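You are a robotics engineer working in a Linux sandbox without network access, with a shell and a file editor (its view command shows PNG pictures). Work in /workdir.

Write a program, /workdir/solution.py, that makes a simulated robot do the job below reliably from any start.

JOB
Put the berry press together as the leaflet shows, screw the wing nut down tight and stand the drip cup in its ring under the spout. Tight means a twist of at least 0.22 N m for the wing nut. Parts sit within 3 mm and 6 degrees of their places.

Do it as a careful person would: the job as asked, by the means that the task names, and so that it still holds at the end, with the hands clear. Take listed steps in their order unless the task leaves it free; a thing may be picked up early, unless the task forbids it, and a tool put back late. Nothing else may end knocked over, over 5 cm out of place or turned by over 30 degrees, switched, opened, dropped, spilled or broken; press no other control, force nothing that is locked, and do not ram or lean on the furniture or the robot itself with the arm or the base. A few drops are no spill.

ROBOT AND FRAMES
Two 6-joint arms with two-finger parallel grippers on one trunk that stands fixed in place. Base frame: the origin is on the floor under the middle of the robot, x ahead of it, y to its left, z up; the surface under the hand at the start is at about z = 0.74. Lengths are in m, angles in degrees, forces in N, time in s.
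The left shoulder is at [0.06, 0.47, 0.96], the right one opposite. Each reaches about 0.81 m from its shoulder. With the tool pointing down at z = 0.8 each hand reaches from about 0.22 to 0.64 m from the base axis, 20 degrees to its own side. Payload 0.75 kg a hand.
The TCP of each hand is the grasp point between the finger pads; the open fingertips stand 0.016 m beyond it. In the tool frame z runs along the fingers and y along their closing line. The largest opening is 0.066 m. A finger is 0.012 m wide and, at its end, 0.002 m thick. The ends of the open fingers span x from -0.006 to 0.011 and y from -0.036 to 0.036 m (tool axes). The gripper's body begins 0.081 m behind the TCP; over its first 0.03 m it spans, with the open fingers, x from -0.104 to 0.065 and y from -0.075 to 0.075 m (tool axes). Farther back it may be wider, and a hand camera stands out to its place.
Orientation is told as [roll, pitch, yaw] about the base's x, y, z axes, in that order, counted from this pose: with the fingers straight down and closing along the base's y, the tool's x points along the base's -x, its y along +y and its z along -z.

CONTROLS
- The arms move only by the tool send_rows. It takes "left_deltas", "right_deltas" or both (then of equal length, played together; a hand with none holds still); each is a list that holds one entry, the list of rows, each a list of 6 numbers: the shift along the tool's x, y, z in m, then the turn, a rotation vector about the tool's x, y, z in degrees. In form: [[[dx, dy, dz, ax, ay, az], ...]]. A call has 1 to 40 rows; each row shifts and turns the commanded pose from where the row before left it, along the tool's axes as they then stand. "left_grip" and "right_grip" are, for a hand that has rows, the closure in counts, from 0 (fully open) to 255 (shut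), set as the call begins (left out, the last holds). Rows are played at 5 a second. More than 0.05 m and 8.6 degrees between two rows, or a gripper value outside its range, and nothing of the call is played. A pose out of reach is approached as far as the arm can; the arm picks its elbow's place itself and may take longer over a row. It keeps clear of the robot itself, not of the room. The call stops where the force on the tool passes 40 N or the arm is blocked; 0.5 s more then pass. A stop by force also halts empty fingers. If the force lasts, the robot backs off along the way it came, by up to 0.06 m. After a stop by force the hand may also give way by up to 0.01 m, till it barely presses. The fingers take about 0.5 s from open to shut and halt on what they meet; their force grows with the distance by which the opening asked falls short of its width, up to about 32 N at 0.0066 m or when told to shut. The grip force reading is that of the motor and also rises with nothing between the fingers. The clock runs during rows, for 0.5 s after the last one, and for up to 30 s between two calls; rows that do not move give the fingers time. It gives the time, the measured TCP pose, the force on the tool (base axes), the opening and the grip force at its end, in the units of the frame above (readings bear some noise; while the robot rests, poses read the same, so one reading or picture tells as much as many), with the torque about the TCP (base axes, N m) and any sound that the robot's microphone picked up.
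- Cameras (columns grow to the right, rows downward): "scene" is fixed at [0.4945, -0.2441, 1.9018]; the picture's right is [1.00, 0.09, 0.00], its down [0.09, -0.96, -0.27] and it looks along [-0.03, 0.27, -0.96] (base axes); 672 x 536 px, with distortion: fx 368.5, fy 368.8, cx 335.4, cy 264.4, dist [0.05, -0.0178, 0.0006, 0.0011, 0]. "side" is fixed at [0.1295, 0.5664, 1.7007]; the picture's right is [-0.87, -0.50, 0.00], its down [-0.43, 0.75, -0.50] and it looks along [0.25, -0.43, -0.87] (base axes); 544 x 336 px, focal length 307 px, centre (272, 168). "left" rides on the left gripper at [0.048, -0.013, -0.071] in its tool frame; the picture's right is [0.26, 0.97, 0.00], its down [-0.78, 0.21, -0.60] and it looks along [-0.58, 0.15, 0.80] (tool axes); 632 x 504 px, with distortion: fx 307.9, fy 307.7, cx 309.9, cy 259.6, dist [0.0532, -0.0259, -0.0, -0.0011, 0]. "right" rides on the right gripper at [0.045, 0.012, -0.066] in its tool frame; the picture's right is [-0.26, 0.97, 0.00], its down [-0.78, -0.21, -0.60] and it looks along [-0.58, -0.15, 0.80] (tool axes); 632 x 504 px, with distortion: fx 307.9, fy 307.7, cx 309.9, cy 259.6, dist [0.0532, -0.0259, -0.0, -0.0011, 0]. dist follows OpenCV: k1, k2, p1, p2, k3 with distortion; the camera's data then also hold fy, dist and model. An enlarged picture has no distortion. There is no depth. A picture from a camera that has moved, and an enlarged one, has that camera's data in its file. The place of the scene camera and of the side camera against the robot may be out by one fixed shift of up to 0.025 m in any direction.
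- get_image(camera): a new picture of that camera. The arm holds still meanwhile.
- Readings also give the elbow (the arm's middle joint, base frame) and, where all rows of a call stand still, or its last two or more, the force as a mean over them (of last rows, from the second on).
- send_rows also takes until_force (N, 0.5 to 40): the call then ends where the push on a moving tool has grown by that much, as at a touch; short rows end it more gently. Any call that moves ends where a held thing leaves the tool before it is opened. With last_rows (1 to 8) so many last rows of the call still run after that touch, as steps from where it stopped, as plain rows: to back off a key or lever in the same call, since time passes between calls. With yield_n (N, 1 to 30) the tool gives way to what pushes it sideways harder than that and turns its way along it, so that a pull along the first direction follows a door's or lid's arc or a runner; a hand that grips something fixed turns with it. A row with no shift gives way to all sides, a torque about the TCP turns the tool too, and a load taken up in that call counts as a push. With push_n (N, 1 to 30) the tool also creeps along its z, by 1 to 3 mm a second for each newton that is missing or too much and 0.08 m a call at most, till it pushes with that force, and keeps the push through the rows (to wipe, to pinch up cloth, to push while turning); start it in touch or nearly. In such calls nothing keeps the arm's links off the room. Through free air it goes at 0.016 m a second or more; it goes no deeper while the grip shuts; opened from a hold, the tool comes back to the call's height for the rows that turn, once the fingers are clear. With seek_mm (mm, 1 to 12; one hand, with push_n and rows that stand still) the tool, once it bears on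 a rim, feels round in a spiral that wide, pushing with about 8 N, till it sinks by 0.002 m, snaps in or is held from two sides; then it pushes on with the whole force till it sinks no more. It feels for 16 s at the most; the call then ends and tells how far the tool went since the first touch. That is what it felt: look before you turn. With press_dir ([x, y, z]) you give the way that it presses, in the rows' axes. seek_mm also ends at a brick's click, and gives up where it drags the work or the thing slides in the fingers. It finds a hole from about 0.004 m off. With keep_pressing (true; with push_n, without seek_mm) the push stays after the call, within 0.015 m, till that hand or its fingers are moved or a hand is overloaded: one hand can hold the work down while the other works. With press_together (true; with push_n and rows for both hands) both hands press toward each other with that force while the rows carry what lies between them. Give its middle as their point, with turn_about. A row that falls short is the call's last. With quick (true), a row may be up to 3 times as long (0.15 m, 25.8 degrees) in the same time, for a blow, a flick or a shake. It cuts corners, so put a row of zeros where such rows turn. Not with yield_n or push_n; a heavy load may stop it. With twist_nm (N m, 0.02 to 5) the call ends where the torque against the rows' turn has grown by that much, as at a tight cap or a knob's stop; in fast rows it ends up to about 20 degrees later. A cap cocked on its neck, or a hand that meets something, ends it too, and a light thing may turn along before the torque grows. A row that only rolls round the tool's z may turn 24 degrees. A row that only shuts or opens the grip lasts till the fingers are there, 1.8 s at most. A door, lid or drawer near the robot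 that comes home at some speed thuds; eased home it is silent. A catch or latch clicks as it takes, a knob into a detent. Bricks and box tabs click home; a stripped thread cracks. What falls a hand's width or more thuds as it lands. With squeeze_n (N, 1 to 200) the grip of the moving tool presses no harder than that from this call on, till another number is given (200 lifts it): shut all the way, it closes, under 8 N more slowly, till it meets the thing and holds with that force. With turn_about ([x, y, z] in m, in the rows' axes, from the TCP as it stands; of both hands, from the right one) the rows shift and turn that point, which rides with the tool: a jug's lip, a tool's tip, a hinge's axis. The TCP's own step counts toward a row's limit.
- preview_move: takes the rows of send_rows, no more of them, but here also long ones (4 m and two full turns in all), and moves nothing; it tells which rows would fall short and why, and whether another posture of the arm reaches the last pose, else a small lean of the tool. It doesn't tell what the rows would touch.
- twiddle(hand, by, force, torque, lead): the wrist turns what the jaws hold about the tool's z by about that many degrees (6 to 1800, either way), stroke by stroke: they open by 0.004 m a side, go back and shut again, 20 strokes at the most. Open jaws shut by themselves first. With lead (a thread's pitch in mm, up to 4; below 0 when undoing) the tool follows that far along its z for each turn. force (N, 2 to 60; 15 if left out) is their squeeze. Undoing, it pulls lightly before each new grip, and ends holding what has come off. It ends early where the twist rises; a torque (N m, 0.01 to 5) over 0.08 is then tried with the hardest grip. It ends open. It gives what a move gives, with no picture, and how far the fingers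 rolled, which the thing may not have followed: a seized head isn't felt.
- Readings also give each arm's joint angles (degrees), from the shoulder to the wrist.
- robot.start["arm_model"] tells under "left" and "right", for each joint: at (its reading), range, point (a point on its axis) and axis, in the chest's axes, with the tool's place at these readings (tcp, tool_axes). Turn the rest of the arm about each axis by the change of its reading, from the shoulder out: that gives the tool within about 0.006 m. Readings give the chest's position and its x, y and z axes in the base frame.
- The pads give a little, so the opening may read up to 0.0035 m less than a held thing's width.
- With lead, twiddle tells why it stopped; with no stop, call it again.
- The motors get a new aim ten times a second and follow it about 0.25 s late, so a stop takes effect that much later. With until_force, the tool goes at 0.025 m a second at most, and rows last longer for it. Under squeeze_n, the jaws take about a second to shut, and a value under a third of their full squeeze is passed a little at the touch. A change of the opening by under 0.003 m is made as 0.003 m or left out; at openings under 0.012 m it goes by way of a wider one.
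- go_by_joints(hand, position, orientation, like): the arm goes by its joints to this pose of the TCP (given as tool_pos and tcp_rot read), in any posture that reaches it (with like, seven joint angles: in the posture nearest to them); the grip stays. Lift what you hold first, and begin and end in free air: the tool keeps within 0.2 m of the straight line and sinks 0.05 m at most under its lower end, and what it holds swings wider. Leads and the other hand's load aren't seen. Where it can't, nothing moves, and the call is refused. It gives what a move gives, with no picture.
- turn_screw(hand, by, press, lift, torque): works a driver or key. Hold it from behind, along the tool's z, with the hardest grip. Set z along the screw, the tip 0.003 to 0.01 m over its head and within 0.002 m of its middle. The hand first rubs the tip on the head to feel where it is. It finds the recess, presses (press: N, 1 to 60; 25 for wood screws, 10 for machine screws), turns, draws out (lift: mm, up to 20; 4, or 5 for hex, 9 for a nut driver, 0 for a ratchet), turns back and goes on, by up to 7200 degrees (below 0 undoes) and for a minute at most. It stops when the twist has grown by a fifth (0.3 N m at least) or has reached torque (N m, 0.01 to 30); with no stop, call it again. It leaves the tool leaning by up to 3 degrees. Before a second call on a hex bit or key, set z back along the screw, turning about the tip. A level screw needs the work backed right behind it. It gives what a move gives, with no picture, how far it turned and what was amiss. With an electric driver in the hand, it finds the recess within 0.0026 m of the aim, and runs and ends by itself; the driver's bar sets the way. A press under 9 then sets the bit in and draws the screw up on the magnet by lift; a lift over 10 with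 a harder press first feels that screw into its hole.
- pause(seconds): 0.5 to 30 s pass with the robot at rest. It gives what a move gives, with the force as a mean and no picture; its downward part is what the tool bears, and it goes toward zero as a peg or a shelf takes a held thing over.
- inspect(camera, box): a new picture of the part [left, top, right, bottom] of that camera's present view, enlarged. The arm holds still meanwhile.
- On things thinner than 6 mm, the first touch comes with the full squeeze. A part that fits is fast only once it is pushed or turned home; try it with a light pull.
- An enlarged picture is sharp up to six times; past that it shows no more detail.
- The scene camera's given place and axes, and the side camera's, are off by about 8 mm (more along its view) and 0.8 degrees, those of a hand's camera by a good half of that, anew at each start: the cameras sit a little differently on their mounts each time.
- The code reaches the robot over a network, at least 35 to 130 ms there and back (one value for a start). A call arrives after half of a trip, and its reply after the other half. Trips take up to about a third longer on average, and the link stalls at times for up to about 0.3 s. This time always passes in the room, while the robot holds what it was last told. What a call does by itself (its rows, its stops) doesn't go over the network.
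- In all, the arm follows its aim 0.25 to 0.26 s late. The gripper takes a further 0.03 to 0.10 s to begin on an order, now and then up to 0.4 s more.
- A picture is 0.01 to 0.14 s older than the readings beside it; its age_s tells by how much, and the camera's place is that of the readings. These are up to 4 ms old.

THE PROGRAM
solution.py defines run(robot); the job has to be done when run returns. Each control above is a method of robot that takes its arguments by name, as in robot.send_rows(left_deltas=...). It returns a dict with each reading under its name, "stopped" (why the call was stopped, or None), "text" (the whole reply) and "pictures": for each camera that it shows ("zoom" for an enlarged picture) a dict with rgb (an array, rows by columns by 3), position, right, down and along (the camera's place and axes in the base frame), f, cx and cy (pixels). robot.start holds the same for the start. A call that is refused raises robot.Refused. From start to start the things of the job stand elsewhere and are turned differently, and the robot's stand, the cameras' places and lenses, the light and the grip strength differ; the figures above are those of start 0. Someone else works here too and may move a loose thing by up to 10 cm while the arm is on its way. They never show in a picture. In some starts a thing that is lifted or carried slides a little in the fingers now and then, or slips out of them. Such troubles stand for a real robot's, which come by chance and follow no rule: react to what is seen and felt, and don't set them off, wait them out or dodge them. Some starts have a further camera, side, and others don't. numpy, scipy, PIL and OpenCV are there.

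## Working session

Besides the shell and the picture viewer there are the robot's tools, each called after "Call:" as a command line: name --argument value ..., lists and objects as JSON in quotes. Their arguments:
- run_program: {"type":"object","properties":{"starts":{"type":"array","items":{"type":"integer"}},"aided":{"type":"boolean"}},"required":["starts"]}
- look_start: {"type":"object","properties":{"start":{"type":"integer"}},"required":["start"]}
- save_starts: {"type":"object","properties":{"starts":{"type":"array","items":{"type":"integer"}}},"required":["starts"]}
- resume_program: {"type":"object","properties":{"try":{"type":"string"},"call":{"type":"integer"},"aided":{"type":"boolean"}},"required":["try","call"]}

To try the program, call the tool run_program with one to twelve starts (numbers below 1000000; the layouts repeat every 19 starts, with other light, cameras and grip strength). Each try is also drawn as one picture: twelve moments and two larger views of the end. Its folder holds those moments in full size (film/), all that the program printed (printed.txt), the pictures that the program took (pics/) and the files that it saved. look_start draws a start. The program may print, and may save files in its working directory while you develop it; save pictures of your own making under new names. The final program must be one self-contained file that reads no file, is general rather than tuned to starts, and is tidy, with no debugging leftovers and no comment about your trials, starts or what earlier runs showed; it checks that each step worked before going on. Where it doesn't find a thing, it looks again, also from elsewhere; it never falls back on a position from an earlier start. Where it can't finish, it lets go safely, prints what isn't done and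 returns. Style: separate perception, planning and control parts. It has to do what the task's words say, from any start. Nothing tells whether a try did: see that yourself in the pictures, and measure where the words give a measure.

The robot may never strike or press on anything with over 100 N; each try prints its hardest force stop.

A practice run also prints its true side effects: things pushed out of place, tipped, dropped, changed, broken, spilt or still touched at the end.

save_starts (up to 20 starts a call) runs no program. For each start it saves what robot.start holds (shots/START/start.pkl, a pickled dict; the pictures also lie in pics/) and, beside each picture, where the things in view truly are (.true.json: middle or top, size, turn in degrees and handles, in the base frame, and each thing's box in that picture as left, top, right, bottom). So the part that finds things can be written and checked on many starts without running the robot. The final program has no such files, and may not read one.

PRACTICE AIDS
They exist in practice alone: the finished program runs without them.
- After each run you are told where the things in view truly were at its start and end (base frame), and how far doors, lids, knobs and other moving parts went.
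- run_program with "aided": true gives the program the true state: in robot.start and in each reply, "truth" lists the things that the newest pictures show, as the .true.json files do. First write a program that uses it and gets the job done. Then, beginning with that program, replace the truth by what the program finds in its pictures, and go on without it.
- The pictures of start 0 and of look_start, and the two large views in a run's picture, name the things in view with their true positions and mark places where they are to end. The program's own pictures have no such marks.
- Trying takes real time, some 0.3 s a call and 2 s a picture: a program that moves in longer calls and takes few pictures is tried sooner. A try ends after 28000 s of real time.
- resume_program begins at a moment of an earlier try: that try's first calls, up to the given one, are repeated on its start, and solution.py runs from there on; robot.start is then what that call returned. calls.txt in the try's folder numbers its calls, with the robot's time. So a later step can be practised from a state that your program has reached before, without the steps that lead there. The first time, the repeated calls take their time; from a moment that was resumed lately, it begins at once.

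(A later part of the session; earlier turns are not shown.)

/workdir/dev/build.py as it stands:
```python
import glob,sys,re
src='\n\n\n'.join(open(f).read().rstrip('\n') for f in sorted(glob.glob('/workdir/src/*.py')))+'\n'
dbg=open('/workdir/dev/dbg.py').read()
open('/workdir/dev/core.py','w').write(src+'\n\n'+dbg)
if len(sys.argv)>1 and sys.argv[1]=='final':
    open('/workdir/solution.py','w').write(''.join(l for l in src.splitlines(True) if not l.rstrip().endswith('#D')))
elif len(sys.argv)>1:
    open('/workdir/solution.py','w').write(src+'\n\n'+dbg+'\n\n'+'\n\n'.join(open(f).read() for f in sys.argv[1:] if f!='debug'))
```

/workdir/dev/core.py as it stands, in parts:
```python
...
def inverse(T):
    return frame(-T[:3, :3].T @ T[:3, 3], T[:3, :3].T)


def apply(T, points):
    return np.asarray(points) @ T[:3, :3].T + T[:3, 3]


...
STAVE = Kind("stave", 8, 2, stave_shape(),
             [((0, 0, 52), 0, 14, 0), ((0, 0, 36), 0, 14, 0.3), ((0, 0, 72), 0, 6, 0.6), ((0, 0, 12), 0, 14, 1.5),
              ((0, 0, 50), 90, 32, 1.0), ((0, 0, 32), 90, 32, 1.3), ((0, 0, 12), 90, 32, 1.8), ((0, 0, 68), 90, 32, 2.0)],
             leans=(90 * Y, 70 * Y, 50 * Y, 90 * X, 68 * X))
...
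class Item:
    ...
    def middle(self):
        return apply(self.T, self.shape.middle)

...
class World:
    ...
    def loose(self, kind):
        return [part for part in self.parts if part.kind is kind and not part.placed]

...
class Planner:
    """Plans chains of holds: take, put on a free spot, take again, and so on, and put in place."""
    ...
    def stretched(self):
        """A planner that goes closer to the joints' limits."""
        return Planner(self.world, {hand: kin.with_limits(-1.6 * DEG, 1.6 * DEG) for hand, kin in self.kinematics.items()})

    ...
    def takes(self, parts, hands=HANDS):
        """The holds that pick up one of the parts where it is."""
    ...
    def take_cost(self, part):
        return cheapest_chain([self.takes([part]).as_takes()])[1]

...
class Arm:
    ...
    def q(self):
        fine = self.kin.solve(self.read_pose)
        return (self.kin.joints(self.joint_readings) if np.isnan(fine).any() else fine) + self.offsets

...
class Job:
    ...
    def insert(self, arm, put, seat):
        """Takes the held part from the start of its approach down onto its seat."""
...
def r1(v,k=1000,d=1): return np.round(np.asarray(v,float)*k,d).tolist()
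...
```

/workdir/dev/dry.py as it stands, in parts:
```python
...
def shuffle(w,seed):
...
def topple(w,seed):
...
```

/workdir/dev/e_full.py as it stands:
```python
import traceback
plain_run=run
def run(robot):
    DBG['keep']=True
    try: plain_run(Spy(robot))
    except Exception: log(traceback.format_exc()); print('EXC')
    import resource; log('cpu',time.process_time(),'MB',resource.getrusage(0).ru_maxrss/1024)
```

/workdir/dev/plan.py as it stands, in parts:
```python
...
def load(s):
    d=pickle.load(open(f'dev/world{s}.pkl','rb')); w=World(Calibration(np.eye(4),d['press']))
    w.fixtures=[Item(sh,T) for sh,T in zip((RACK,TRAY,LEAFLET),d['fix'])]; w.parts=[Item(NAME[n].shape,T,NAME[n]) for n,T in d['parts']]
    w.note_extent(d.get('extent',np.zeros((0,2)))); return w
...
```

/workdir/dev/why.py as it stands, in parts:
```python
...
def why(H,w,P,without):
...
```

```bash
cd /workdir; export OMP_NUM_THREADS=1; cat > dev/t.py <<'E'
import sys; sys.path.insert(0,'dev')
from dry import *
from why import why
for s,xy in ((91,(62,8)),(99,(56,3)),(105,(53,25)),(121,(28,-7)),(129,(62,-6)),(68,(58,-7)),(116,(60,4)),(148,(60,5))):
    w=load(s%19); shuffle(w,s); topple(w,s); P=Planner(w,KIN)
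    part=min(w.loose(STAVE),key=lambda q:np.linalg.norm(q.middle[:2]*100-xy))
    L=inverse(w.press)@part.T
    print(s,'mid in press',r1(apply(L,STAVE.shape.middle),d=0),'axis',np.round(L[:3,2],2),'x',np.round(L[2,0],2),'take',P.take_cost(part),P.stretched().take_cost(part))
    w.parts=[part]; why(P.stretched().takes([part]),w,P,[part])
E
python3 dev/t.py | sed 's/np.float64//g' | cut -c1-420
```

```text
91 mid in press [-158.0, 178.0, 15.0] axis [ 0.8  -0.61  0.  ] x -0.0 take inf inf
   {}
99 mid in press [89.0, 124.0, 16.0] axis [-0.95  0.3   0.  ] x -0.0 take inf inf
   {('left', 'press'): (63, ((-19.1), 'press ball [53, -12, -82]', 30)), ('right', 'press'): (28, ((-18.3), 'press ball [-11, -66, -88]', 45))}
105 mid in press [-125.0, 91.0, 6.0] axis [-0.48 -0.88 -0.  ] x -1.0 take inf inf
   {('left', 'press'): (374, ((1.6), 'press ball [-11, -66, -88]', 23)), ('left', 'fix'): (27, ((1.6), 'fix ball [-4, -26, 7]', 23)), ('left', 'table'): (39, ((1.6), 'table', 38)), ('left', 'way'): (16, ((2.4), 'table', 8))}
121 mid in press [42.0, -108.0, 34.0] axis [0.8  0.44 0.41] x -0.0 take inf inf
   {('left', 'press'): (267, ((0.5), 'press ball [-18, 33, -33]', 39)), ('left', 'fix'): (90, ((1.3), 'fix ball [53, -12, -82]', 39)), ('left', 'way'): (3, ((2.7), 'press ball [-18, 33, -33]', 32)), ('right', 'press'): (751, ((1.4), 'press ball [-11, 66, -88]', 51)), ('right', 'fix'): (105, ((1.3), 'fix ball [53, -12, -82]', 39)), ('right', 'way'): (29, ((3.0), 'press ball [17, 29, -33]', 36))}
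129 mid in press [-17.0, 184.0, 15.0] axis [-0.75  0.66 -0.  ] x 0.0 take inf 3.121539415278831
   {('right', 'press'): (65, ((-45.8), 'press ball [-78, -12, -122]', 45)), ('right', 'ok'): (1, None)}
68 mid in press [-66.0, 142.0, 19.0] axis [ 0.25 -0.96 -0.1 ] x 0.0 take inf inf
   {('right', 'press'): (175, ((-0.0), 'press ball [53, 12, -82]', 29))}
116 mid in press [74.0, 159.0, 7.0] axis [-1.    0.01 -0.  ] x -1.0 take inf inf
   {('left', 'press'): (53, ((-18.0), 'press ball [11, -66, -88]', 30))}
148 mid in press [-131.0, 166.0, 15.0] axis [ 0.9  -0.44  0.  ] x -0.0 take inf inf
   {('right', 'press'): (6, ((-21.1), 'press ball [22, -12, -122]', 53))}
```

```bash
cd /workdir; python3 dev/build.py dev/e_full.py; rm -rf src_032; cp -r src src_032; df -h /workdir | tail -1
```

```text
/dev/vda        252G  6.5G   75G   8% /
```

Call:
run_program --starts '[25,26,27,47,29]'

```text
start 25: the program ran to its end; ended at 1347 s after 723 calls; force stops 0; side effects: none; picture: runs/032_start25/film.png
truly, at the start (base frame, m): sieve disc middle [0.411, -0.14, 0.759], turned -91.0 degrees; basket stave middle [0.336, 0.602, 0.779], turned -80.0 degrees; basket stave middle [0.291, 0.177, 0.779], turned -72.0 degrees; basket stave middle [0.465, 0.325, 0.787], turned 38.0 degrees; basket stave middle [0.343, 0.408, 0.787], turned 4.0 degrees; basket stave middle [0.63, 0.357, 0.779], turned -133.0 degrees; basket stave middle [0.606, 0.209, 0.779], turned 158.0 degrees; basket stave middle [0.275, 0.238, 0.779], turned 178.0 degrees; basket stave middle [0.646, 0.071, 0.779], turned -96.0 degrees; steel hoop middle [0.511, 0.481, 0.761], turned -84.0 degrees; press plate middle [0.527, -0.193, 0.778], turned -87.0 degrees; spacer block middle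 [0.304, -0.425, 0.745], turned 48.0 degrees; spacer block middle [0.409, -0.389, 0.745], turned 57.0 degrees; thrust washer middle [0.518, -0.29, 0.76], turned -91.0 degrees; drip cup middle [0.653, -0.28, 0.765], turned -144.0 degrees; wing nut middle [0.621, -0.09, 0.76], turned 146.0 degrees
truly, at the end (base frame, m): sieve disc middle [0.437, 0.12, 0.825], turned -164.0 degrees; basket stave middle [0.476, 0.081, 0.853], turned 136.0 degrees; basket stave middle [0.437, 0.065, 0.853], turned -90.0 degrees; basket stave middle [0.476, 0.159, 0.853], turned -134.0 degrees; basket stave middle [0.492, 0.12, 0.853], turned 180.0 degrees; basket stave middle [0.399, 0.159, 0.853], turned 135.0 degrees; basket stave middle [0.383, 0.12, 0.853], turned 0.0 degrees; basket stave middle [0.437, 0.175, 0.853], turned -90.0 degrees; basket stave middle [0.399, 0.081, 0.853], turned -135.0 degrees; steel hoop middle [0.439, 0.12, 0.881], turned -89.0 degrees; press plate middle [0.437, 0.119, 0.866], turned 5.0 degrees; spacer block middle [0.437, 0.12, 0.912], turned -101.0 degrees; spacer block middle [0.437, 0.12, 0.901], turned -79.0 degrees; thrust washer middle [0.437, 0.119, 0.922], turned -167.0 degrees; drip cup middle [0.438, -0.011, 0.775], turned -115.0 degrees; wing nut middle [0.438, 0.12, 0.938], turned 168.0 degrees
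The press is together, the nut is tight, the cup is in its ring.

start 26: the program ran to its end; ended at 1769 s after 892 calls; force stops 1, the hardest at 46 N; side effects: none; picture: runs/032_start26/film.png
truly, at the start (base frame, m): sieve disc middle [0.353, -0.328, 0.759], turned -94.0 degrees; basket stave middle [0.245, 0.394, 0.787], turned -15.0 degrees; basket stave middle [0.611, 0.143, 0.747], turned 168.0 degrees; basket stave middle [0.467, 0.424, 0.787], turned 154.0 degrees; basket stave middle [0.247, 0.031, 0.779], turned 7.0 degrees; basket stave middle [0.425, 0.289, 0.787], turned 62.0 degrees; basket stave middle [0.225, -0.028, 0.779], turned 143.0 degrees; basket stave middle [0.323, 0.104, 0.755], turned -84.0 degrees; basket stave middle [0.523, 0.07, 0.747], turned -107.0 degrees; steel hoop middle [0.568, 0.32, 0.759], turned 4.0 degrees; press plate middle [0.352, -0.505, 0.778], turned 119.0 degrees; spacer block middle [0.482, -0.315, 0.753], turned -80.0 degrees; spacer block middle [0.458, -0.406, 0.753], turned -94.0 degrees; thrust washer middle [0.452, -0.484, 0.76], turned -94.0 degrees; drip cup middle [0.588, -0.459, 0.765], turned 48.0 degrees; wing nut middle [0.591, -0.287, 0.76], turned 97.0 degrees
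truly, at the end (base frame, m): sieve disc middle [0.388, -0.03, 0.825], turned 176.0 degrees; basket stave middle [0.388, -0.085, 0.853], turned -90.0 degrees; basket stave middle [0.333, -0.03, 0.853], turned 0.0 degrees; basket stave middle [0.349, -0.069, 0.853], turned -135.0 degrees; basket stave middle [0.443, -0.03, 0.853], turned 0.0 degrees; basket stave middle [0.427, 0.009, 0.853], turned -135.0 degrees; basket stave middle [0.427, -0.069, 0.853], turned -45.0 degrees; basket stave middle [0.388, 0.025, 0.853], turned -90.0 degrees; basket stave middle [0.349, 0.008, 0.853], turned 135.0 degrees; steel hoop middle [0.389, -0.029, 0.881], turned -90.0 degrees; press plate middle [0.388, -0.03, 0.866], turned -17.0 degrees; spacer block middle [0.389, -0.03, 0.901], turned 128.0 degrees; spacer block middle [0.389, -0.03, 0.912], turned 130.0 degrees; thrust washer middle [0.388, -0.029, 0.922], turned 160.0 degrees; drip cup middle [0.39, -0.162, 0.775], turned 91.0 degrees; wing nut middle [0.388, -0.03, 0.938], turned 28.0 degrees
tightening: the wing nut is stuck above the washer
drip cup: the right arm stopped: stopped in row 3 (right hand): the force on the tool passed its limit at 46 N (the readings are from after the stop); the commanded pose is now the measured one
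The press is together, the nut is tight, the cup is in its ring.

start 27: the program ran to its end; ended at 1932 s after 995 calls; force stops 0; side effects: none; picture: runs/032_start27/film.png
truly, at the start (base frame, m): sieve disc middle [0.505, -0.533, 0.751], turned 7.0 degrees; basket stave middle [0.461, 0.484, 0.779], turned 6.0 degrees; basket stave middle [0.42, 0.516, 0.779], turned -73.0 degrees; basket stave middle [0.369, 0.016, 0.779], turned -166.0 degrees; basket stave middle [0.398, -0.049, 0.779], turned -8.0 degrees; basket stave middle [0.531, 0.192, 0.787], turned -150.0 degrees; basket stave middle [0.443, 0.303, 0.787], turned -4.0 degrees; basket stave middle [0.713, 0.118, 0.779], turned -28.0 degrees; basket stave middle [0.507, 0.326, 0.787], turned 113.0 degrees; steel hoop middle [0.656, 0.275, 0.76], turned -11.0 degrees; press plate middle [0.46, -0.344, 0.778], turned -173.0 degrees; spacer block middle [0.59, -0.288, 0.753], turned 49.0 degrees; spacer block middle [0.448, -0.24, 0.753], turned 31.0 degrees; thrust washer middle [0.548, -0.4, 0.76], turned -90.0 degrees; drip cup middle [0.635, -0.43, 0.765], turned -29.0 degrees; wing nut middle [0.692, -0.247, 0.76], turned -144.0 degrees
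truly, at the end (base frame, m): sieve disc middle [0.537, 0.02, 0.825], turned -76.0 degrees; basket stave middle [0.499, -0.019, 0.853], turned -135.0 degrees; basket stave middle [0.593, 0.02, 0.853], turned 0.0 degrees; basket stave middle [0.499, 0.058, 0.853], turned 135.0 degrees; basket stave middle [0.576, -0.019, 0.853], turned -45.0 degrees; basket stave middle [0.483, 0.02, 0.853], turned -180.0 degrees; basket stave middle [0.576, 0.059, 0.853], turned -135.0 degrees; basket stave middle [0.538, 0.075, 0.853], turned -90.0 degrees; basket stave middle [0.538, -0.035, 0.853], turned -90.0 degrees; steel hoop middle [0.536, 0.019, 0.881], turned -90.0 degrees; press plate middle [0.537, 0.019, 0.866], turned 58.0 degrees; spacer block middle [0.537, 0.02, 0.912], turned 32.0 degrees; spacer block middle [0.537, 0.02, 0.901], turned 155.0 degrees; thrust washer middle [0.537, 0.02, 0.922], turned 59.0 degrees; drip cup middle [0.536, -0.113, 0.775], turned 79.0 degrees; wing nut middle [0.538, 0.02, 0.938], turned -150.0 degrees
stave 5: the stave does not go in
press plate: the press plate is not where it was
The press is together, the nut is tight, the cup is in its ring.

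start 47: the program ran to its end; ended at 1788 s after 961 calls; force stops 0; side effects: none; picture: runs/032_start47/film.png
truly, at the start (base frame, m): sieve disc middle [0.38, -0.346, 0.759], turned 119.0 degrees; basket stave middle [0.283, -0.006, 0.779], turned -168.0 degrees; basket stave middle [0.292, 0.201, 0.787], turned 88.0 degrees; basket stave middle [0.512, 0.31, 0.787], turned 101.0 degrees; basket stave middle [0.292, 0.109, 0.787], turned 102.0 degrees; basket stave middle [0.352, 0.163, 0.787], turned -90.0 degrees; basket stave middle [0.45, 0.273, 0.787], turned -149.0 degrees; basket stave middle [0.389, 0.379, 0.779], turned 169.0 degrees; basket stave middle [0.317, 0.405, 0.779], turned -3.0 degrees; steel hoop middle [0.521, 0.142, 0.761], turned 175.0 degrees; press plate middle [0.501, -0.607, 0.77], turned -13.0 degrees; spacer block middle [0.622, -0.216, 0.745], turned 62.0 degrees; spacer block middle [0.592, -0.36, 0.753], turned 96.0 degrees; thrust washer middle [0.458, -0.51, 0.76], turned -90.0 degrees; drip cup middle [0.305, -0.611, 0.757], turned 165.0 degrees; wing nut middle [0.497, -0.319, 0.76], turned 92.0 degrees
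truly, at the end (base frame, m): sieve disc middle [0.438, -0.081, 0.825], turned -31.0 degrees; basket stave middle [0.399, -0.042, 0.853], turned 135.0 degrees; basket stave middle [0.477, -0.041, 0.853], turned -135.0 degrees; basket stave middle [0.477, -0.119, 0.853], turned 135.0 degrees; basket stave middle [0.438, -0.025, 0.853], turned 90.0 degrees; basket stave middle [0.493, -0.08, 0.853], turned 0.0 degrees; basket stave middle [0.399, -0.119, 0.853], turned 45.0 degrees; basket stave middle [0.438, -0.135, 0.853], turned -90.0 degrees; basket stave middle [0.383, -0.08, 0.853], turned 180.0 degrees; steel hoop middle [0.439, -0.08, 0.881], turned 91.0 degrees; press plate middle [0.438, -0.081, 0.866], turned -118.0 degrees; spacer block middle [0.438, -0.081, 0.912], turned 106.0 degrees; spacer block middle [0.438, -0.08, 0.901], turned 156.0 degrees; thrust washer middle [0.438, -0.081, 0.922], turned -46.0 degrees; drip cup middle [0.305, -0.611, 0.757], turned 165.0 degrees; wing nut middle [0.438, -0.08, 0.938], turned -149.0 degrees
tightening: the wing nut is stuck above the washer
tightening: the wing nut is stuck above the washer
tightening: the wing nut is stuck above the washer
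tightening: the wing nut is stuck above the washer
tightening: the wing nut is stuck above the washer
Giving up: tightening did not work out
Not done: drip cup, tightening the wing nut

start 29: the program ran to its end; ended at 1946 s after 1084 calls; force stops 0; side effects: none; picture: runs/032_start29/film.png
truly, at the start (base frame, m): sieve disc middle [0.348, -0.162, 0.759], turned -90.0 degrees; basket stave middle [0.365, 0.586, 0.747], turned -109.0 degrees; basket stave middle [0.501, 0.243, 0.759], turned -90.0 degrees; basket stave middle [0.365, 0.4, 0.787], turned -1.0 degrees; basket stave middle [0.281, 0.581, 0.779], turned -170.0 degrees; basket stave middle [0.356, 0.45, 0.787], turned -179.0 degrees; basket stave middle [0.435, 0.531, 0.787], turned -29.0 degrees; basket stave middle [0.366, 0.293, 0.787], turned -142.0 degrees; basket stave middle [0.658, 0.304, 0.771], turned 174.0 degrees; steel hoop middle [0.528, 0.412, 0.765], turned -90.0 degrees; press plate middle [0.348, -0.285, 0.778], turned -90.0 degrees; spacer block middle [0.675, -0.144, 0.745], turned 108.0 degrees; spacer block middle [0.458, -0.232, 0.753], turned -90.0 degrees; thrust washer middle [0.458, -0.31, 0.76], turned -90.0 degrees; drip cup middle [0.443, -0.421, 0.757], turned 138.0 degrees; wing nut middle [0.545, -0.401, 0.752], turned -141.0 degrees
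truly, at the end (base frame, m): sieve disc middle [0.438, 0.119, 0.825], turned -152.0 degrees; basket stave middle [0.438, 0.065, 0.853], turned 90.0 degrees; basket stave middle [0.383, 0.12, 0.853], turned 0.0 degrees; basket stave middle [0.493, 0.12, 0.853], turned 180.0 degrees; basket stave middle [0.438, 0.175, 0.853], turned 90.0 degrees; basket stave middle [0.477, 0.159, 0.853], turned -135.0 degrees; basket stave middle [0.399, 0.081, 0.853], turned 45.0 degrees; basket stave middle [0.477, 0.081, 0.853], turned 135.0 degrees; basket stave middle [0.399, 0.158, 0.853], turned -45.0 degrees; steel hoop middle [0.439, 0.121, 0.881], turned 90.0 degrees; press plate middle [0.437, 0.12, 0.866], turned 56.0 degrees; spacer block middle [0.438, 0.119, 0.912], turned 123.0 degrees; spacer block middle [0.438, 0.12, 0.901], turned 0.0 degrees; thrust washer middle [0.437, 0.12, 0.922], turned 179.0 degrees; drip cup middle [0.437, -0.015, 0.775], turned 75.0 degrees; wing nut middle [0.438, 0.12, 0.938], turned -177.0 degrees
sieve disc: the left arm stopped: stopped in row 10 (left hand): the held thing left the tool; the commanded pose is now the measured one
hoop: the hoop and its place cannot be made out
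press plate: the press plate is not where it was
drip cup: the drip cup does not go in
The press is together, the nut is tight, the cup is in its ring.
```

```bash
cd /workdir; awk '/##### wing/{f=1} f' runs/032_start47/log.txt | grep -E "nut |TROUBLE|seated|twist 0.[3-9]" | sed -e 's/^\[[0-9]* /[/' | cut -c1-170; echo; awk '/##### wing/{f=1} f' runs/032_start26/log.txt | grep -E "nut |TROUBLE|seated|twist 0.[3-9]" | sed -e 's/^\[[0-9]* /[/' | cut -c1-170; echo; for r in runs/029* runs/030_start{24,38,41} runs/032_start{25,27,29}; do grep -E "\] nut " $r/log.txt | tail -1 | cut -c1-150; done
```

```text
[c645] see wing nut 0.79 0.99 [-1.5, -0.7, 0.7]mm [0.5, 1.1, -0.4]deg
[c648] see wing nut 0.74 0.93 [-0.4, 0.1, -0.3]mm [-0.3, 0.2, -0.0]deg
[c672] seated 0.75 0.75 0.87 [-0.0, 0.2, -0.3]mm [0.1, -0.3, -0.3]deg
[c682] nut 0.79 0.61 [-0.0, -0.5, 199.6]mm [-0.1, 1.2, 149.4]deg 59.8 [0.2, 0.17, 0.26] None
[c687] nut 0.71 0.77 [-0.3, -0.2, 196.8]mm [0.5, -0.7, 22.2]deg -67.5 [0.07, 0.13, 0.13] None
[c689] nut 0.73 0.8 [-0.8, -0.3, 194.4]mm [-0.0, -0.4, 23.8]deg -66.0 [0.07, 0.15, 0.13] None
[c691] nut 0.76 0.77 [-0.9, -0.4, 192.1]mm [0.2, -0.3, 21.9]deg -67.8 [0.07, 0.14, 0.13] None
[c693] nut 0.71 0.82 [-0.7, 0.2, 190.0]mm [0.2, -0.2, 26.2]deg -63.6 [0.08, 0.15, 0.13] None
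[c752]   draw -127 519 [38.0, 10.8] twist 0.34 [0.5, -16.4, 7.8] [35.6, -34.0, 4.6]
[c753]   draw -129 522 [37.7, 11.1] twist 0.44 [-0.7, -20.6, 7.0] [39.0, -37.4, 5.3]
[c756] nut 0.8 0.4 [-0.7, -1.5, 188.3]mm [1.4, 4.2, 122.6]deg 32.6 [0.26, 0.2, 0.44] None
[c756] TROUBLE tightening the wing nut is stuck above the washer
[c784] nut 0.75 0.63 [0.4, -0.7, 187.9]mm [-0.3, 0.2, 122.6]deg 32.7 [0.2, 0.12, 0.23] None
[c801]   draw 58 66 [39.2, 12.5] twist 0.3 [-11.4, 1.7, 2.8] [-33.4, 35.2, 1.7]
[c802]   draw 58 66 [39.1, 12.6] twist 0.31 [-10.0, 4.7, 4.9] [-37.7, 39.6, 2.2]
[c803]   draw 59 66 [39.2, 12.5] twist 0.43 [-14.1, 4.0, 6.3] [-41.7, 44.0, 2.6]
[c806] nut 0.9 0.45 [-0.6, -1.4, 188.3]mm [1.4, 4.0, 122.3]deg 32.4 [0.2, 0.16, 0.26] None
[c806] TROUBLE tightening the wing nut is stuck above the washer
[c834] nut 0.73 0.64 [0.5, -0.7, 187.7]mm [-0.5, 0.1, 122.5]deg 32.3 [0.22, 0.13, 0.25] None
[c851]   draw 58 69 [38.9, 12.0] twist 0.3 [-14.9, -2.7, 0.7] [-34.8, 33.6, -1.2]
[c852]   draw 58 69 [39.0, 12.0] twist 0.36 [-13.8, 1.9, 1.4] [-38.8, 37.9, -0.9]
[c853]   draw 58 69 [39.0, 12.1] twist 0.31 [-10.7, 4.5, 4.3] [-42.9, 42.2, -0.7]
[c854]   draw 58 69 [39.1, 12.2] twist 0.44 [-16.3, 1.8, 1.5] [-46.9, 46.5, -0.3]
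[c857] nut 0.84 0.48 [-0.5, -1.2, 188.2]mm [1.0, 3.0, 121.3]deg 32.0 [0.18, 0.16, 0.24] None
[c857] TROUBLE tightening the wing nut is stuck above the washer
[c885] nut 0.76 0.65 [0.5, -0.9, 188.0]mm [-0.5, 0.0, 121.6]deg 31.4 [0.23, 0.11, 0.25] None
[c903]   draw 58 68 [39.6, 12.4] twist 0.34 [-9.4, 5.7, 5.5] [-39.3, 40.4, -0.2]
[c904]   draw 58 68 [39.5, 12.5] twist 0.4 [-13.5, 2.3, 3.5] [-43.5, 45.0, 0.2]
[c907] nut 0.88 0.5 [-0.6, -1.4, 188.4]mm [1.3, 3.4, 121.3]deg 31.6 [0.19, 0.16, 0.23] None
[c907] TROUBLE tightening the wing nut is stuck above the washer
[c935] nut 0.78 0.63 [0.3, -0.4, 187.0]mm [-0.8, 0.3, 123.1]deg 32.7 [0.2, 0.17, 0.25] None
[c951]   draw 58 65 [39.2, 12.1] twist 0.3 [-14.5, -3.2, 0.9] [-28.8, 31.7, 0.7]
[c952]   draw 58 65 [39.3, 12.1] twist 0.3 [-12.2, 0.2, 2.0] [-32.7, 36.1, 1.0]
[c953]   draw 58 65 [39.3, 12.2] twist 0.35 [-11.4, 4.1, 1.7] [-36.8, 40.6, 1.3]
[c954]   draw 58 65 [39.4, 12.2] twist 0.3 [-8.2, 7.0, 4.4] [-40.9, 45.1, 1.6]
[c955]   draw 58 64 [39.4, 12.3] twist 0.37 [-8.9, 9.2, 5.8] [-44.9, 49.6, 1.9]
[c956]   draw 59 64 [39.4, 12.3] twist 0.46 [-12.9, 6.8, 4.3] [-48.9, 54.0, 2.3]
[c959] nut 0.8 0.46 [0.2, -1.0, 188.5]mm [-0.0, 1.2, 120.5]deg 30.8 [0.21, 0.22, 0.24] None
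[c959] TROUBLE tightening the wing nut is stuck above the washer

[c696] see wing nut 0.91 0.98 [0.2, 1.4, 4.5]mm [-0.6, -0.8, -1.2]deg
[c699] see wing nut 0.81 0.88 [0.4, 0.2, 0.1]mm [0.6, -0.3, -0.1]deg
[c725] seated 0.67 0.71 0.92 [-0.1, 0.0, 0.5]mm [-0.2, -0.6, 0.1]deg
[c735] nut 0.82 0.56 [0.2, -0.4, 200.4]mm [1.1, -0.0, 134.4]deg 44.8 [0.16, 0.13, 0.17] None
[c740] nut 0.8 0.53 [0.1, -0.3, 197.2]mm [0.2, -0.1, 23.1]deg -66.3 [0.19, 0.07, 0.14] None
[c742] nut 0.85 0.54 [0.2, -0.6, 195.3]mm [0.2, -0.2, 24.6]deg -64.8 [0.18, 0.07, 0.13] None
[c744] nut 0.83 0.55 [-0.0, -0.6, 193.2]mm [0.2, -0.0, 24.1]deg -65.4 [0.19, 0.07, 0.14] None
[c746] nut 0.88 0.55 [0.2, -0.8, 191.4]mm [0.1, -0.0, 25.2]deg -64.2 [0.18, 0.07, 0.13] None
[c748] nut 0.83 0.54 [0.1, -0.8, 189.3]mm [0.1, -0.0, 25.0]deg -64.4 [0.18, 0.07, 0.13] None
[c782]   draw 60 246 [39.0, 11.6] twist 0.33 [-6.2, 10.7, 9.3] [-47.1, 39.5, 5.8]
[c783]   draw 60 247 [38.8, 11.7] twist 0.4 [-5.9, 14.5, 11.0] [-51.3, 43.4, 6.3]
[c786] nut 0.71 0.4 [0.3, -0.5, 188.2]mm [-0.3, 0.2, 118.4]deg 28.7 [0.27, 0.28, 0.4] None
[c786] TROUBLE tightening the wing nut is stuck above the washer
[c810] nut 0.82 0.64 [0.5, -0.4, 187.8]mm [-0.1, -0.2, 118.7]deg 28.8 [0.13, 0.12, 0.19] None
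[c827]   draw 59 61 [38.2, 12.5] twist 0.33 [-5.2, 10.1, 8.2] [-40.1, 34.5, 3.2]
[c828]   draw 59 60 [38.3, 12.6] twist 0.36 [-7.0, 8.7, 6.9] [-44.9, 38.7, 3.7]
[c829]   draw 59 60 [38.2, 12.6] twist 0.42 [-9.6, 7.7, 5.4] [-49.6, 42.8, 4.2]
[c832] nut 0.77 0.4 [-0.3, -0.0, 186.8]mm [0.6, 0.4, 117.0]deg 26.9 [0.22, 0.25, 0.29] None
[c869] TROUBLE drip cup the right arm stopped: stopped in row 3 (right hand): the force on the tool passed its limit at 46 N (the readings are from after the stop); the c
[c886] seated 0.95 0.9 0.88 [3.1, 2.1, 0.3]mm [1.4, -1.4, 0.0]deg
[c889] seated 0.85 0.85 0.75 [0.6, 1.5, 0.1]mm [-0.1, 0.8, 0.0]deg

[1163 c815] nut 0.7 0.44 [-1.1, 0.3, 186.2]mm [2.3, 3.0, 88.3]deg -1.6 [0.22, 0.16, 0.34] None
[1404 c923] nut 0.78 0.56 [0.5, 0.7, 185.5]mm [-1.0, -1.0, 127.7]deg 37.4 [0.24, 0.14, 0.38] None
[1008 c740] nut 0.76 0.63 [0.3, -0.2, 186.1]mm [-1.5, -0.6, 41.9]deg -47.6 [0.18, 0.16, 0.3] None
[1185 c819] nut 0.68 0.79 [-0.1, 0.1, 186.9]mm [-0.3, -0.0, 8.9]deg -80.8 [0.11, 0.17, 0.34] None
[1072 c773] nut 0.77 0.41 [-0.3, -0.8, 187.5]mm [-0.2, 1.6, 134.0]deg 44.2 [0.3, 0.13, 0.29] None
[1132 c759] nut 0.81 0.55 [-0.4, -0.6, 186.9]mm [-0.3, 2.3, 110.6]deg 20.7 [0.25, 0.14, 0.35] None
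[946 c631] nut 0.76 0.42 [0.4, -0.5, 187.1]mm [-1.4, -0.0, 79.0]deg -10.3 [0.27, 0.17, 0.43] None
[1479 c943] nut 0.72 0.31 [-0.2, -0.5, 186.2]mm [-1.0, 0.2, 119.6]deg 29.4 [0.39, 0.19, 0.37] None
[1378 c899] nut 0.74 0.45 [-0.8, -0.1, 186.9]mm [1.5, 2.3, 92.8]deg 2.7 [0.25, 0.17, 0.38] None
```

```bash
cd /workdir; awk '/##### drip/{f=1} f' runs/032_start26/log.txt | grep -v creep | sed -e 's/^\[[0-9]* /[/' | cut -c1-200 | head -70
```

```text
[c847] ##### drip cup
[c847] ===== at[59,-45]:r 0.0 w54z24 t-4 o66 > drip :r 0.1 w54z24 t-5 o66
[c850] see drip cup 0.92 0.88 [2.6, -0.3, -0.1]mm [0.6, -2.8, 0.1]deg
[c850] chain at[59,-45]:r 0.1 w54z24 t-7 o66 > drip :r 0.1 w54z24 t-5 o66
[c853] see drip cup 0.92 0.88 [0.1, -0.2, 0.2]mm [-0.1, -0.2, -0.0]deg
[c856] at part [-2.6, -2.3, -2.5]
[c858] closed [52.6, 54.0]
[c863] held 0 0.82 0.8 [0.1, -0.0, -0.1]mm [-0.1, 0.2, -0.0]deg [0.1, 0.08, 0.08]
[c863] press 0.6 0.2 [1.1, -0.1, 0.0]mm [-0.3, -0.1, -0.2]deg [0.22, 0.09, 0.25]
[c863] slip [0.0, -2.6, 2.5]mm [-0.7, 0.2, -0.2]deg
[c866] held 0 0.79 0.79 [-0.1, -0.1, 0.1]mm [0.4, -0.0, -0.0]deg [0.09, 0.08, 0.08]
[c866] press 0.61 0.18 [1.0, -0.9, 0.8]mm [-0.0, 0.0, -0.1]deg [0.2, 0.07, 0.2]
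[c868] STOP time_s: 1723.8
left_tool_pos: [0.237, 0.6104, 1.3051]
left_tcp_rot: [2.1, -36.1, 33.8]
left_contact_force: [-0.3, -0.5, -0.2]
left_mean force: [-0.13, 0.05, -0.41]
left_wrist_torque: [0.0, 0.01, 0.04]
left_width: 0.0265
left_gripper_force: 0.0
left_joint angles: [-39.5, -30.1, 0.0, 73.8, 1.3, 100.2, -4.4]
left_elbow: [-0.0161, 0.407, 1.249]
right_tool_pos: [0.397, -0.169, 0.8054]
right_tcp_rot: [-
[c869] TROUBLE drip cup the right arm stopped: stopped in row 3 (right hand): the force on the tool passed its limit at 46 N (the readings are from after the stop); the commanded pose is now the measu
[c872] held 0 0.79 0.81 [0.1, 0.1, -0.1]mm [-0.3, 0.0, 0.0]deg [0.1, 0.08, 0.08]
[c872] press 0.61 0.2 [0.9, -0.0, 0.9]mm [0.1, -0.1, -0.1]deg [0.21, 0.1, 0.23]
[c872] slip [0.0, -0.1, -0.1]mm [-0.0, 0.3, -0.0]deg
[c875] held 0 0.73 0.74 [-0.0, -0.2, 0.1]mm [0.3, -0.0, -0.0]deg [0.09, 0.08, 0.09]
[c875] press 0.65 0.19 [1.0, -1.0, 0.2]mm [-0.3, 0.0, -0.3]deg [0.18, 0.06, 0.18]
[c878] try 0 [0.1, -1.4, 6.8]mm [-0.2, 0.0, 0.2]deg
[c879]    lower [3.0, 1.4] 1.4
[c880]    lower [0.0, 0.9] -0.1
[c881]    lower [-3.0, 2.7] 7.1
[c881] in 0 [-0.4, -3.3, -0.2]mm [-0.4, 0.3, -0.3]deg
[c882]    lower [-3.0, 2.6] 1.6
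[c882] down [-0.4, -3.4, -0.3]mm [-0.4, 0.3, -0.4]deg
[c886] press 0.63 0.23 [0.4, -1.1, 0.8]mm [-0.1, -0.1, -0.2]deg [0.24, 0.09, 0.29]
[c886] seated 0.95 0.9 0.88 [3.1, 2.1, 0.3]mm [1.4, -1.4, 0.0]deg
[c889] press 0.72 0.3 [1.6, -0.3, 1.8]mm [-0.1, -0.5, -0.1]deg [0.23, 0.12, 0.36]
[c889] seated 0.85 0.85 0.75 [0.6, 1.5, 0.1]mm [-0.1, 0.8, 0.0]deg
[c892] anchor [9.8, 3.6, -0.1]mm [-0.6, 0.8, 1.1]deg [0.3, -0.2, -4.2]mm [0.6, 0.5, 0.2]deg
[c892] cpu 137.574992961 MB 322.9609375
```

```bash
cd /workdir; grep -n TROUBLE runs/032_start27/log.txt runs/032_start29/log.txt | cut -c1-150; awk '/##### stave 5/{f=1} /##### stave [^5]/{f=0} f' runs/032_start27/log.txt | grep -vE "creep|lower" | sed -e 's/^\[[0-9]* /[/' | cut -c1-170 | head -70
```

```text
runs/032_start27/log.txt:392:[758 c514] TROUBLE stave 5 the stave does not go in
runs/032_start27/log.txt:507:[934 c656] TROUBLE press plate the press plate is not where it was
runs/032_start29/log.txt:43:[161 c57] TROUBLE sieve disc the left arm stopped: stopped in row 10 (left hand): the held thing left the tool; the comman
runs/032_start29/log.txt:403:[793 c519] TROUBLE hoop the hoop and its place cannot be made out
runs/032_start29/log.txt:433:[832 c548] TROUBLE press plate the press plate is not where it was
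runs/032_start29/log.txt:809:[1620 c1052] TROUBLE drip cup the drip cup does not go in
[c381] ##### stave 5
[c381] ===== at[71,12]:l 3.5 w32z68 t-52 o54 up > S5:l 3.1 w32z68 t-53 o41
[c384] see stave 0.89 0.88 [0.6, 0.8, 1.3]mm [-0.3, -0.7, -0.2]deg
[c384] chain at[71,12]:l 3.6 w32z68 t-53 o54 up > S5:l 3.1 w32z68 t-53 o41
[c387] see stave 0.85 0.61 [0.0, 0.2, -0.6]mm [0.3, 0.7, 0.1]deg
[c390] at part [0.6, 0.7, 0.3]
[c392] closed [31.0, 32.0]
[c397] held 0 0.78 0.8 [5.1, -0.9, 3.2]mm [-0.2, 0.7, -1.0]deg [0.17, 0.45, 0.07]
[c397] press 0.75 0.12 [1.1, 0.4, -0.1]mm [0.1, -0.2, 0.1]deg [0.12, 0.45, 0.1]
[c397] slip [-0.6, -0.0, 5.3]mm [0.7, -0.4, -0.8]deg
[c397] anew S5:l 1.9 w32z73 t-53 o41
[c400] held 0 0.81 0.81 [0.1, -0.0, -0.0]mm [-0.0, 0.3, -0.1]deg [0.18, 0.47, 0.06]
[c400] press 0.75 0.1 [1.1, 0.1, -0.3]mm [0.1, -0.2, -0.3]deg [0.12, 0.45, 0.1]
[c400] slip [-0.3, -0.0, 0.0]mm [0.0, -0.3, -0.1]deg
[c403] held 1 0.76 0.76 [0.2, -0.0, -0.4]mm [0.1, -0.2, 0.0]deg [0.17, 0.48, 0.07]
[c403] press 0.67 0.11 [1.5, 0.2, -0.2]mm [0.2, -0.2, -0.3]deg [0.13, 0.41, 0.09]
[c406] try 0 [0.3, 1.8, 18.0]mm [0.3, -0.1, 0.1]deg
[c412] try 1 [0.1, -1.3, 14.8]mm [-0.4, 0.1, 0.1]deg
[c417] try 2 [0.9, -2.9, 14.4]mm [-0.1, -0.0, -0.3]deg
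[c421] held 0 0.79 0.8 [0.3, 1.2, -0.6]mm [-0.9, 0.8, 0.5]deg [0.16, 0.44, 0.06]
[c421] press 0.68 0.11 [0.9, 0.4, -0.3]mm [0.2, -0.2, -0.4]deg [0.12, 0.4, 0.09]
[c424] try 3 [-0.6, 2.1, 15.3]mm [0.2, 0.2, 0.3]deg
[c430] try 4 [-1.0, -1.0, 15.5]mm [-0.3, 0.0, 0.0]deg
[c434] try 5 [1.2, 0.3, 16.7]mm [0.6, -0.1, -0.2]deg
[c439] held 0 0.84 0.83 [0.5, 0.3, -0.8]mm [-0.4, 0.8, 0.1]deg [0.16, 0.41, 0.06]
[c439] press 0.71 0.11 [1.3, 0.1, -0.3]mm [0.2, -0.2, -0.1]deg [0.13, 0.4, 0.09]
[c442] try 6 [0.6, 0.4, 15.2]mm [-0.2, -0.3, 0.2]deg
[c448] try 7 [-1.3, -0.6, 15.3]mm [0.1, 0.1, 0.2]deg
[c452] try 8 [1.6, 1.4, 16.0]mm [0.1, -0.2, 0.1]deg
[c457] held 0 0.86 0.85 [2.4, -0.1, -4.0]mm [-1.3, 4.8, -1.2]deg [0.15, 0.41, 0.05]
[c457] press 0.74 0.11 [1.2, 0.2, -0.1]mm [0.2, -0.2, -0.4]deg [0.12, 0.4, 0.09]
[c460] try 9 [-1.2, -0.0, 14.8]mm [-0.4, -0.1, 0.2]deg
[c466] try 10 [-1.2, -1.1, 15.4]mm [-0.1, 0.4, 0.0]deg
[c472] try 11 [1.4, 2.8, 15.1]mm [0.5, -0.1, -0.1]deg
[c477] held 0 0.84 0.85 [1.2, -0.2, -2.2]mm [0.1, 2.1, -0.1]deg [0.14, 0.4, 0.04]
[c477] press 0.74 0.09 [1.3, 0.2, -0.2]mm [0.1, -0.3, -0.4]deg [0.12, 0.41, 0.09]
[c480] try 12 [-2.5, -0.6, 15.9]mm [0.0, -0.0, 0.1]deg
[c486] try 13 [2.3, 0.9, 15.4]mm [0.0, -0.4, 0.0]deg
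[c491] try 14 [0.4, 0.7, 15.6]mm [-0.2, -0.1, -0.0]deg
[c496] held 0 0.84 0.83 [0.7, -0.0, -1.4]mm [-0.2, 1.5, -0.2]deg [0.14, 0.42, 0.04]
[c496] press 0.71 0.09 [1.4, 0.6, -0.2]mm [0.2, -0.5, -0.3]deg [0.13, 0.44, 0.08]
[c499] try 15 [-0.9, -2.6, 16.9]mm [0.2, 0.0, -0.1]deg
[c505] try 16 [2.5, 2.7, 16.0]mm [0.0, -0.3, -0.2]deg
[c510] try 17 [-2.7, -0.5, 15.6]mm [0.1, -0.1, 0.2]deg
[c513] held 0 0.83 0.84 [0.2, -0.3, -0.2]mm [0.8, -0.8, 0.4]deg [0.14, 0.42, 0.05]
[c513] press 0.74 0.09 [1.4, 0.6, -0.3]mm [0.2, -0.5, -0.6]deg [0.13, 0.45, 0.08]
[c514] TROUBLE stave 5 the stave does not go in
[c517] held 0 0.86 0.85 [0.2, -0.2, -0.5]mm [0.3, 0.7, -0.1]deg [0.14, 0.42, 0.04]
[c517] press 0.69 0.06 [1.5, 0.4, -0.2]mm [0.2, -0.3, -0.6]deg [0.16, 0.48, 0.13]
[c517] slip [-0.4, -0.2, -0.1]mm [0.2, -0.7, 0.2]deg
[c520] held 0 0.79 0.81 [-0.2, -0.0, 0.2]mm [-0.2, -0.1, -0.1]deg [0.14, 0.42, 0.04]
[c520] press 0.71 0.07 [1.6, 0.3, -0.3]mm [0.2, -0.4, -0.4]deg [0.14, 0.43, 0.1]
[c523] try 0 [0.9, -1.1, 15.2]mm [-0.0, 0.1, -0.4]deg
[c529] try 1 [-0.4, 0.0, 15.4]mm [-0.1, 0.1, 0.1]deg
[c534] try 2 [0.8, -0.1, 17.6]mm [-0.1, -0.3, 0.1]deg
[c539] held 0 0.82 0.82 [0.8, -0.2, -1.6]mm [0.4, 1.0, 0.2]deg [0.14, 0.42, 0.05]
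[c539] press 0.71 0.08 [1.3, 1.1, -0.1]mm [0.3, -0.5, -0.5]deg [0.14, 0.42, 0.09]
[c542] try 3 [0.1, 0.1, 14.4]mm [-0.2, 0.1, -0.1]deg
[c548] try 4 [-1.7, 0.2, 16.1]mm [0.2, 0.1, 0.0]deg
[c554] try 5 [1.5, 0.7, 17.7]mm [0.4, -0.0, -0.1]deg
[c559] held 0 0.91 0.9 [1.2, -0.2, -2.7]mm [0.2, 2.1, -0.0]deg [0.12, 0.4, 0.07]
[c559] press 0.65 0.07 [1.7, 0.7, -0.3]mm [0.3, -0.4, -0.5]deg [0.14, 0.41, 0.09]
[c562] try 6 [-0.1, 1.7, 15.1]mm [0.0, -0.4, 0.4]deg
[c568] try 7 [0.2, -0.7, 17.7]mm [0.5, 0.1, -0.3]deg
[c574] try 8 [1.2, 1.1, 15.3]mm [0.1, -0.2, 0.4]deg
[c579] held 0 0.96 0.93 [0.7, 0.0, -1.8]mm [0.5, 1.4, 0.2]deg [0.12, 0.38, 0.07]
[c579] press 0.64 0.07 [1.3, 0.6, 0.0]mm [0.1, -0.5, -0.6]deg [0.19, 0.45, 0.1]
[c582] try 9 [-0.9, -0.1, 15.8]mm [-0.0, -0.1, -0.0]deg
[c586] in 9 [-0.0, -0.8, 7.1]mm [-0.6, -0.5, 0.0]deg
[c588] down [2.3, -1.3, 1.1]mm [-0.6, -0.6, 0.1]deg
```

```bash
cd /workdir; cp solution.py /tmp/sol_032.py; cat > solution.py <<'E'
import numpy as np
def run(robot):
    s=robot.start
    print(s['text'][:1800])
    robot.get_image(camera='right')
E
```

```text
(no output)
```

Call:
resume_program --try "032_start26" --call 868

```text
start 26: the program ran to its end; ended at 1724 s after 1 calls; force stops 1, the hardest at 46 N; side effects: bp cup is still touched; bp base is still touched; picture: runs/033_start26/film.png
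truly, at the start (base frame, m): sieve disc middle [0.353, -0.328, 0.759], turned -94.0 degrees; basket stave middle [0.245, 0.394, 0.787], turned -15.0 degrees; basket stave middle [0.611, 0.143, 0.747], turned 168.0 degrees; basket stave middle [0.467, 0.424, 0.787], turned 154.0 degrees; basket stave middle [0.247, 0.031, 0.779], turned 7.0 degrees; basket stave middle [0.425, 0.289, 0.787], turned 62.0 degrees; basket stave middle [0.225, -0.028, 0.779], turned 143.0 degrees; basket stave middle [0.323, 0.104, 0.755], turned -84.0 degrees; basket stave middle [0.523, 0.07, 0.747], turned -107.0 degrees; steel hoop middle [0.568, 0.32, 0.759], turned 4.0 degrees; press plate middle [0.352, -0.505, 0.778], turned 119.0 degrees; spacer block middle [0.482, -0.315, 0.753], turned -80.0 degrees; spacer block middle [0.458, -0.406, 0.753], turned -94.0 degrees; thrust washer middle [0.452, -0.484, 0.76], turned -94.0 degrees; drip cup middle [0.588, -0.459, 0.765], turned 48.0 degrees; wing nut middle [0.591, -0.287, 0.76], turned 97.0 degrees
truly, at the end (base frame, m): sieve disc middle [0.388, -0.03, 0.825], turned 176.0 degrees; basket stave middle [0.388, -0.085, 0.853], turned -90.0 degrees; basket stave middle [0.333, -0.03, 0.853], turned 0.0 degrees; basket stave middle [0.349, -0.069, 0.853], turned -135.0 degrees; basket stave middle [0.443, -0.03, 0.853], turned 0.0 degrees; basket stave middle [0.427, 0.009, 0.853], turned -135.0 degrees; basket stave middle [0.427, -0.069, 0.853], turned -45.0 degrees; basket stave middle [0.388, 0.025, 0.853], turned -90.0 degrees; basket stave middle [0.349, 0.008, 0.853], turned 135.0 degrees; steel hoop middle [0.389, -0.029, 0.881], turned -90.0 degrees; press plate middle [0.388, -0.03, 0.866], turned -17.0 degrees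; spacer block middle [0.389, -0.03, 0.901], turned 128.0 degrees; spacer block middle [0.389, -0.03, 0.912], turned 130.0 degrees; thrust washer middle [0.388, -0.029, 0.922], turned 160.0 degrees; drip cup middle [0.393, -0.173, 0.788], turned 95.0 degrees; wing nut middle [0.388, -0.03, 0.938], turned 28.0 degrees
time_s: 1723.8
left_tool_pos: [0.2372, 0.6103, 1.3053]
left_tcp_rot: [2.1, -36.1, 33.8]
left_contact_force: [-0.1, -0.3, -0.3]
left_mean force: [-0.84, 0.49, 0.3]
left_wrist_torque: [0.05, 0.02, 0.01]
left_width: 0.0265
left_gripper_force: 0.0
left_joint angles: [-39.5, -30.1, 0.0, 73.8, 1.3, 100.2, -4.4]
left_elbow: [-0.0162, 0.407, 1.2491]
right_tool_pos: [0.3971, -0.169, 0.8054]
right_tcp_rot: [-1.2, -4.0, 62.0]
right_contact_force: [-1.1, 0.0, 0.5]
right_mean force: [-16.64, -27.53, 22.93]
right_wrist_torque: [0.14, -0.08, 0.07]
right_width: 0.0526
right_gripper_force: 10.6
right_joint angles: [41.7, 30.0, 0.0, 98.2, 0.3, 47.7, -20.5]
right_elbow: [0.2109, -0.3361, 1.1901]
right joints allow a turn about the tool's z of: [190.0, -150.0]
chest position: [0.0001, -0.0001, 0.9599]
chest axes: [[1.0, 0.0001, 0.0], [-0.0001, 1.0, 0.0], [0.0, 0.0, 1.0]]
stops so far: 1, the hardest at 46 N
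stopped in row 3 (right hand): the force on the tool passed its limit at 46 N (the readings are from after the stop); the commanded pose is now the measured one
```

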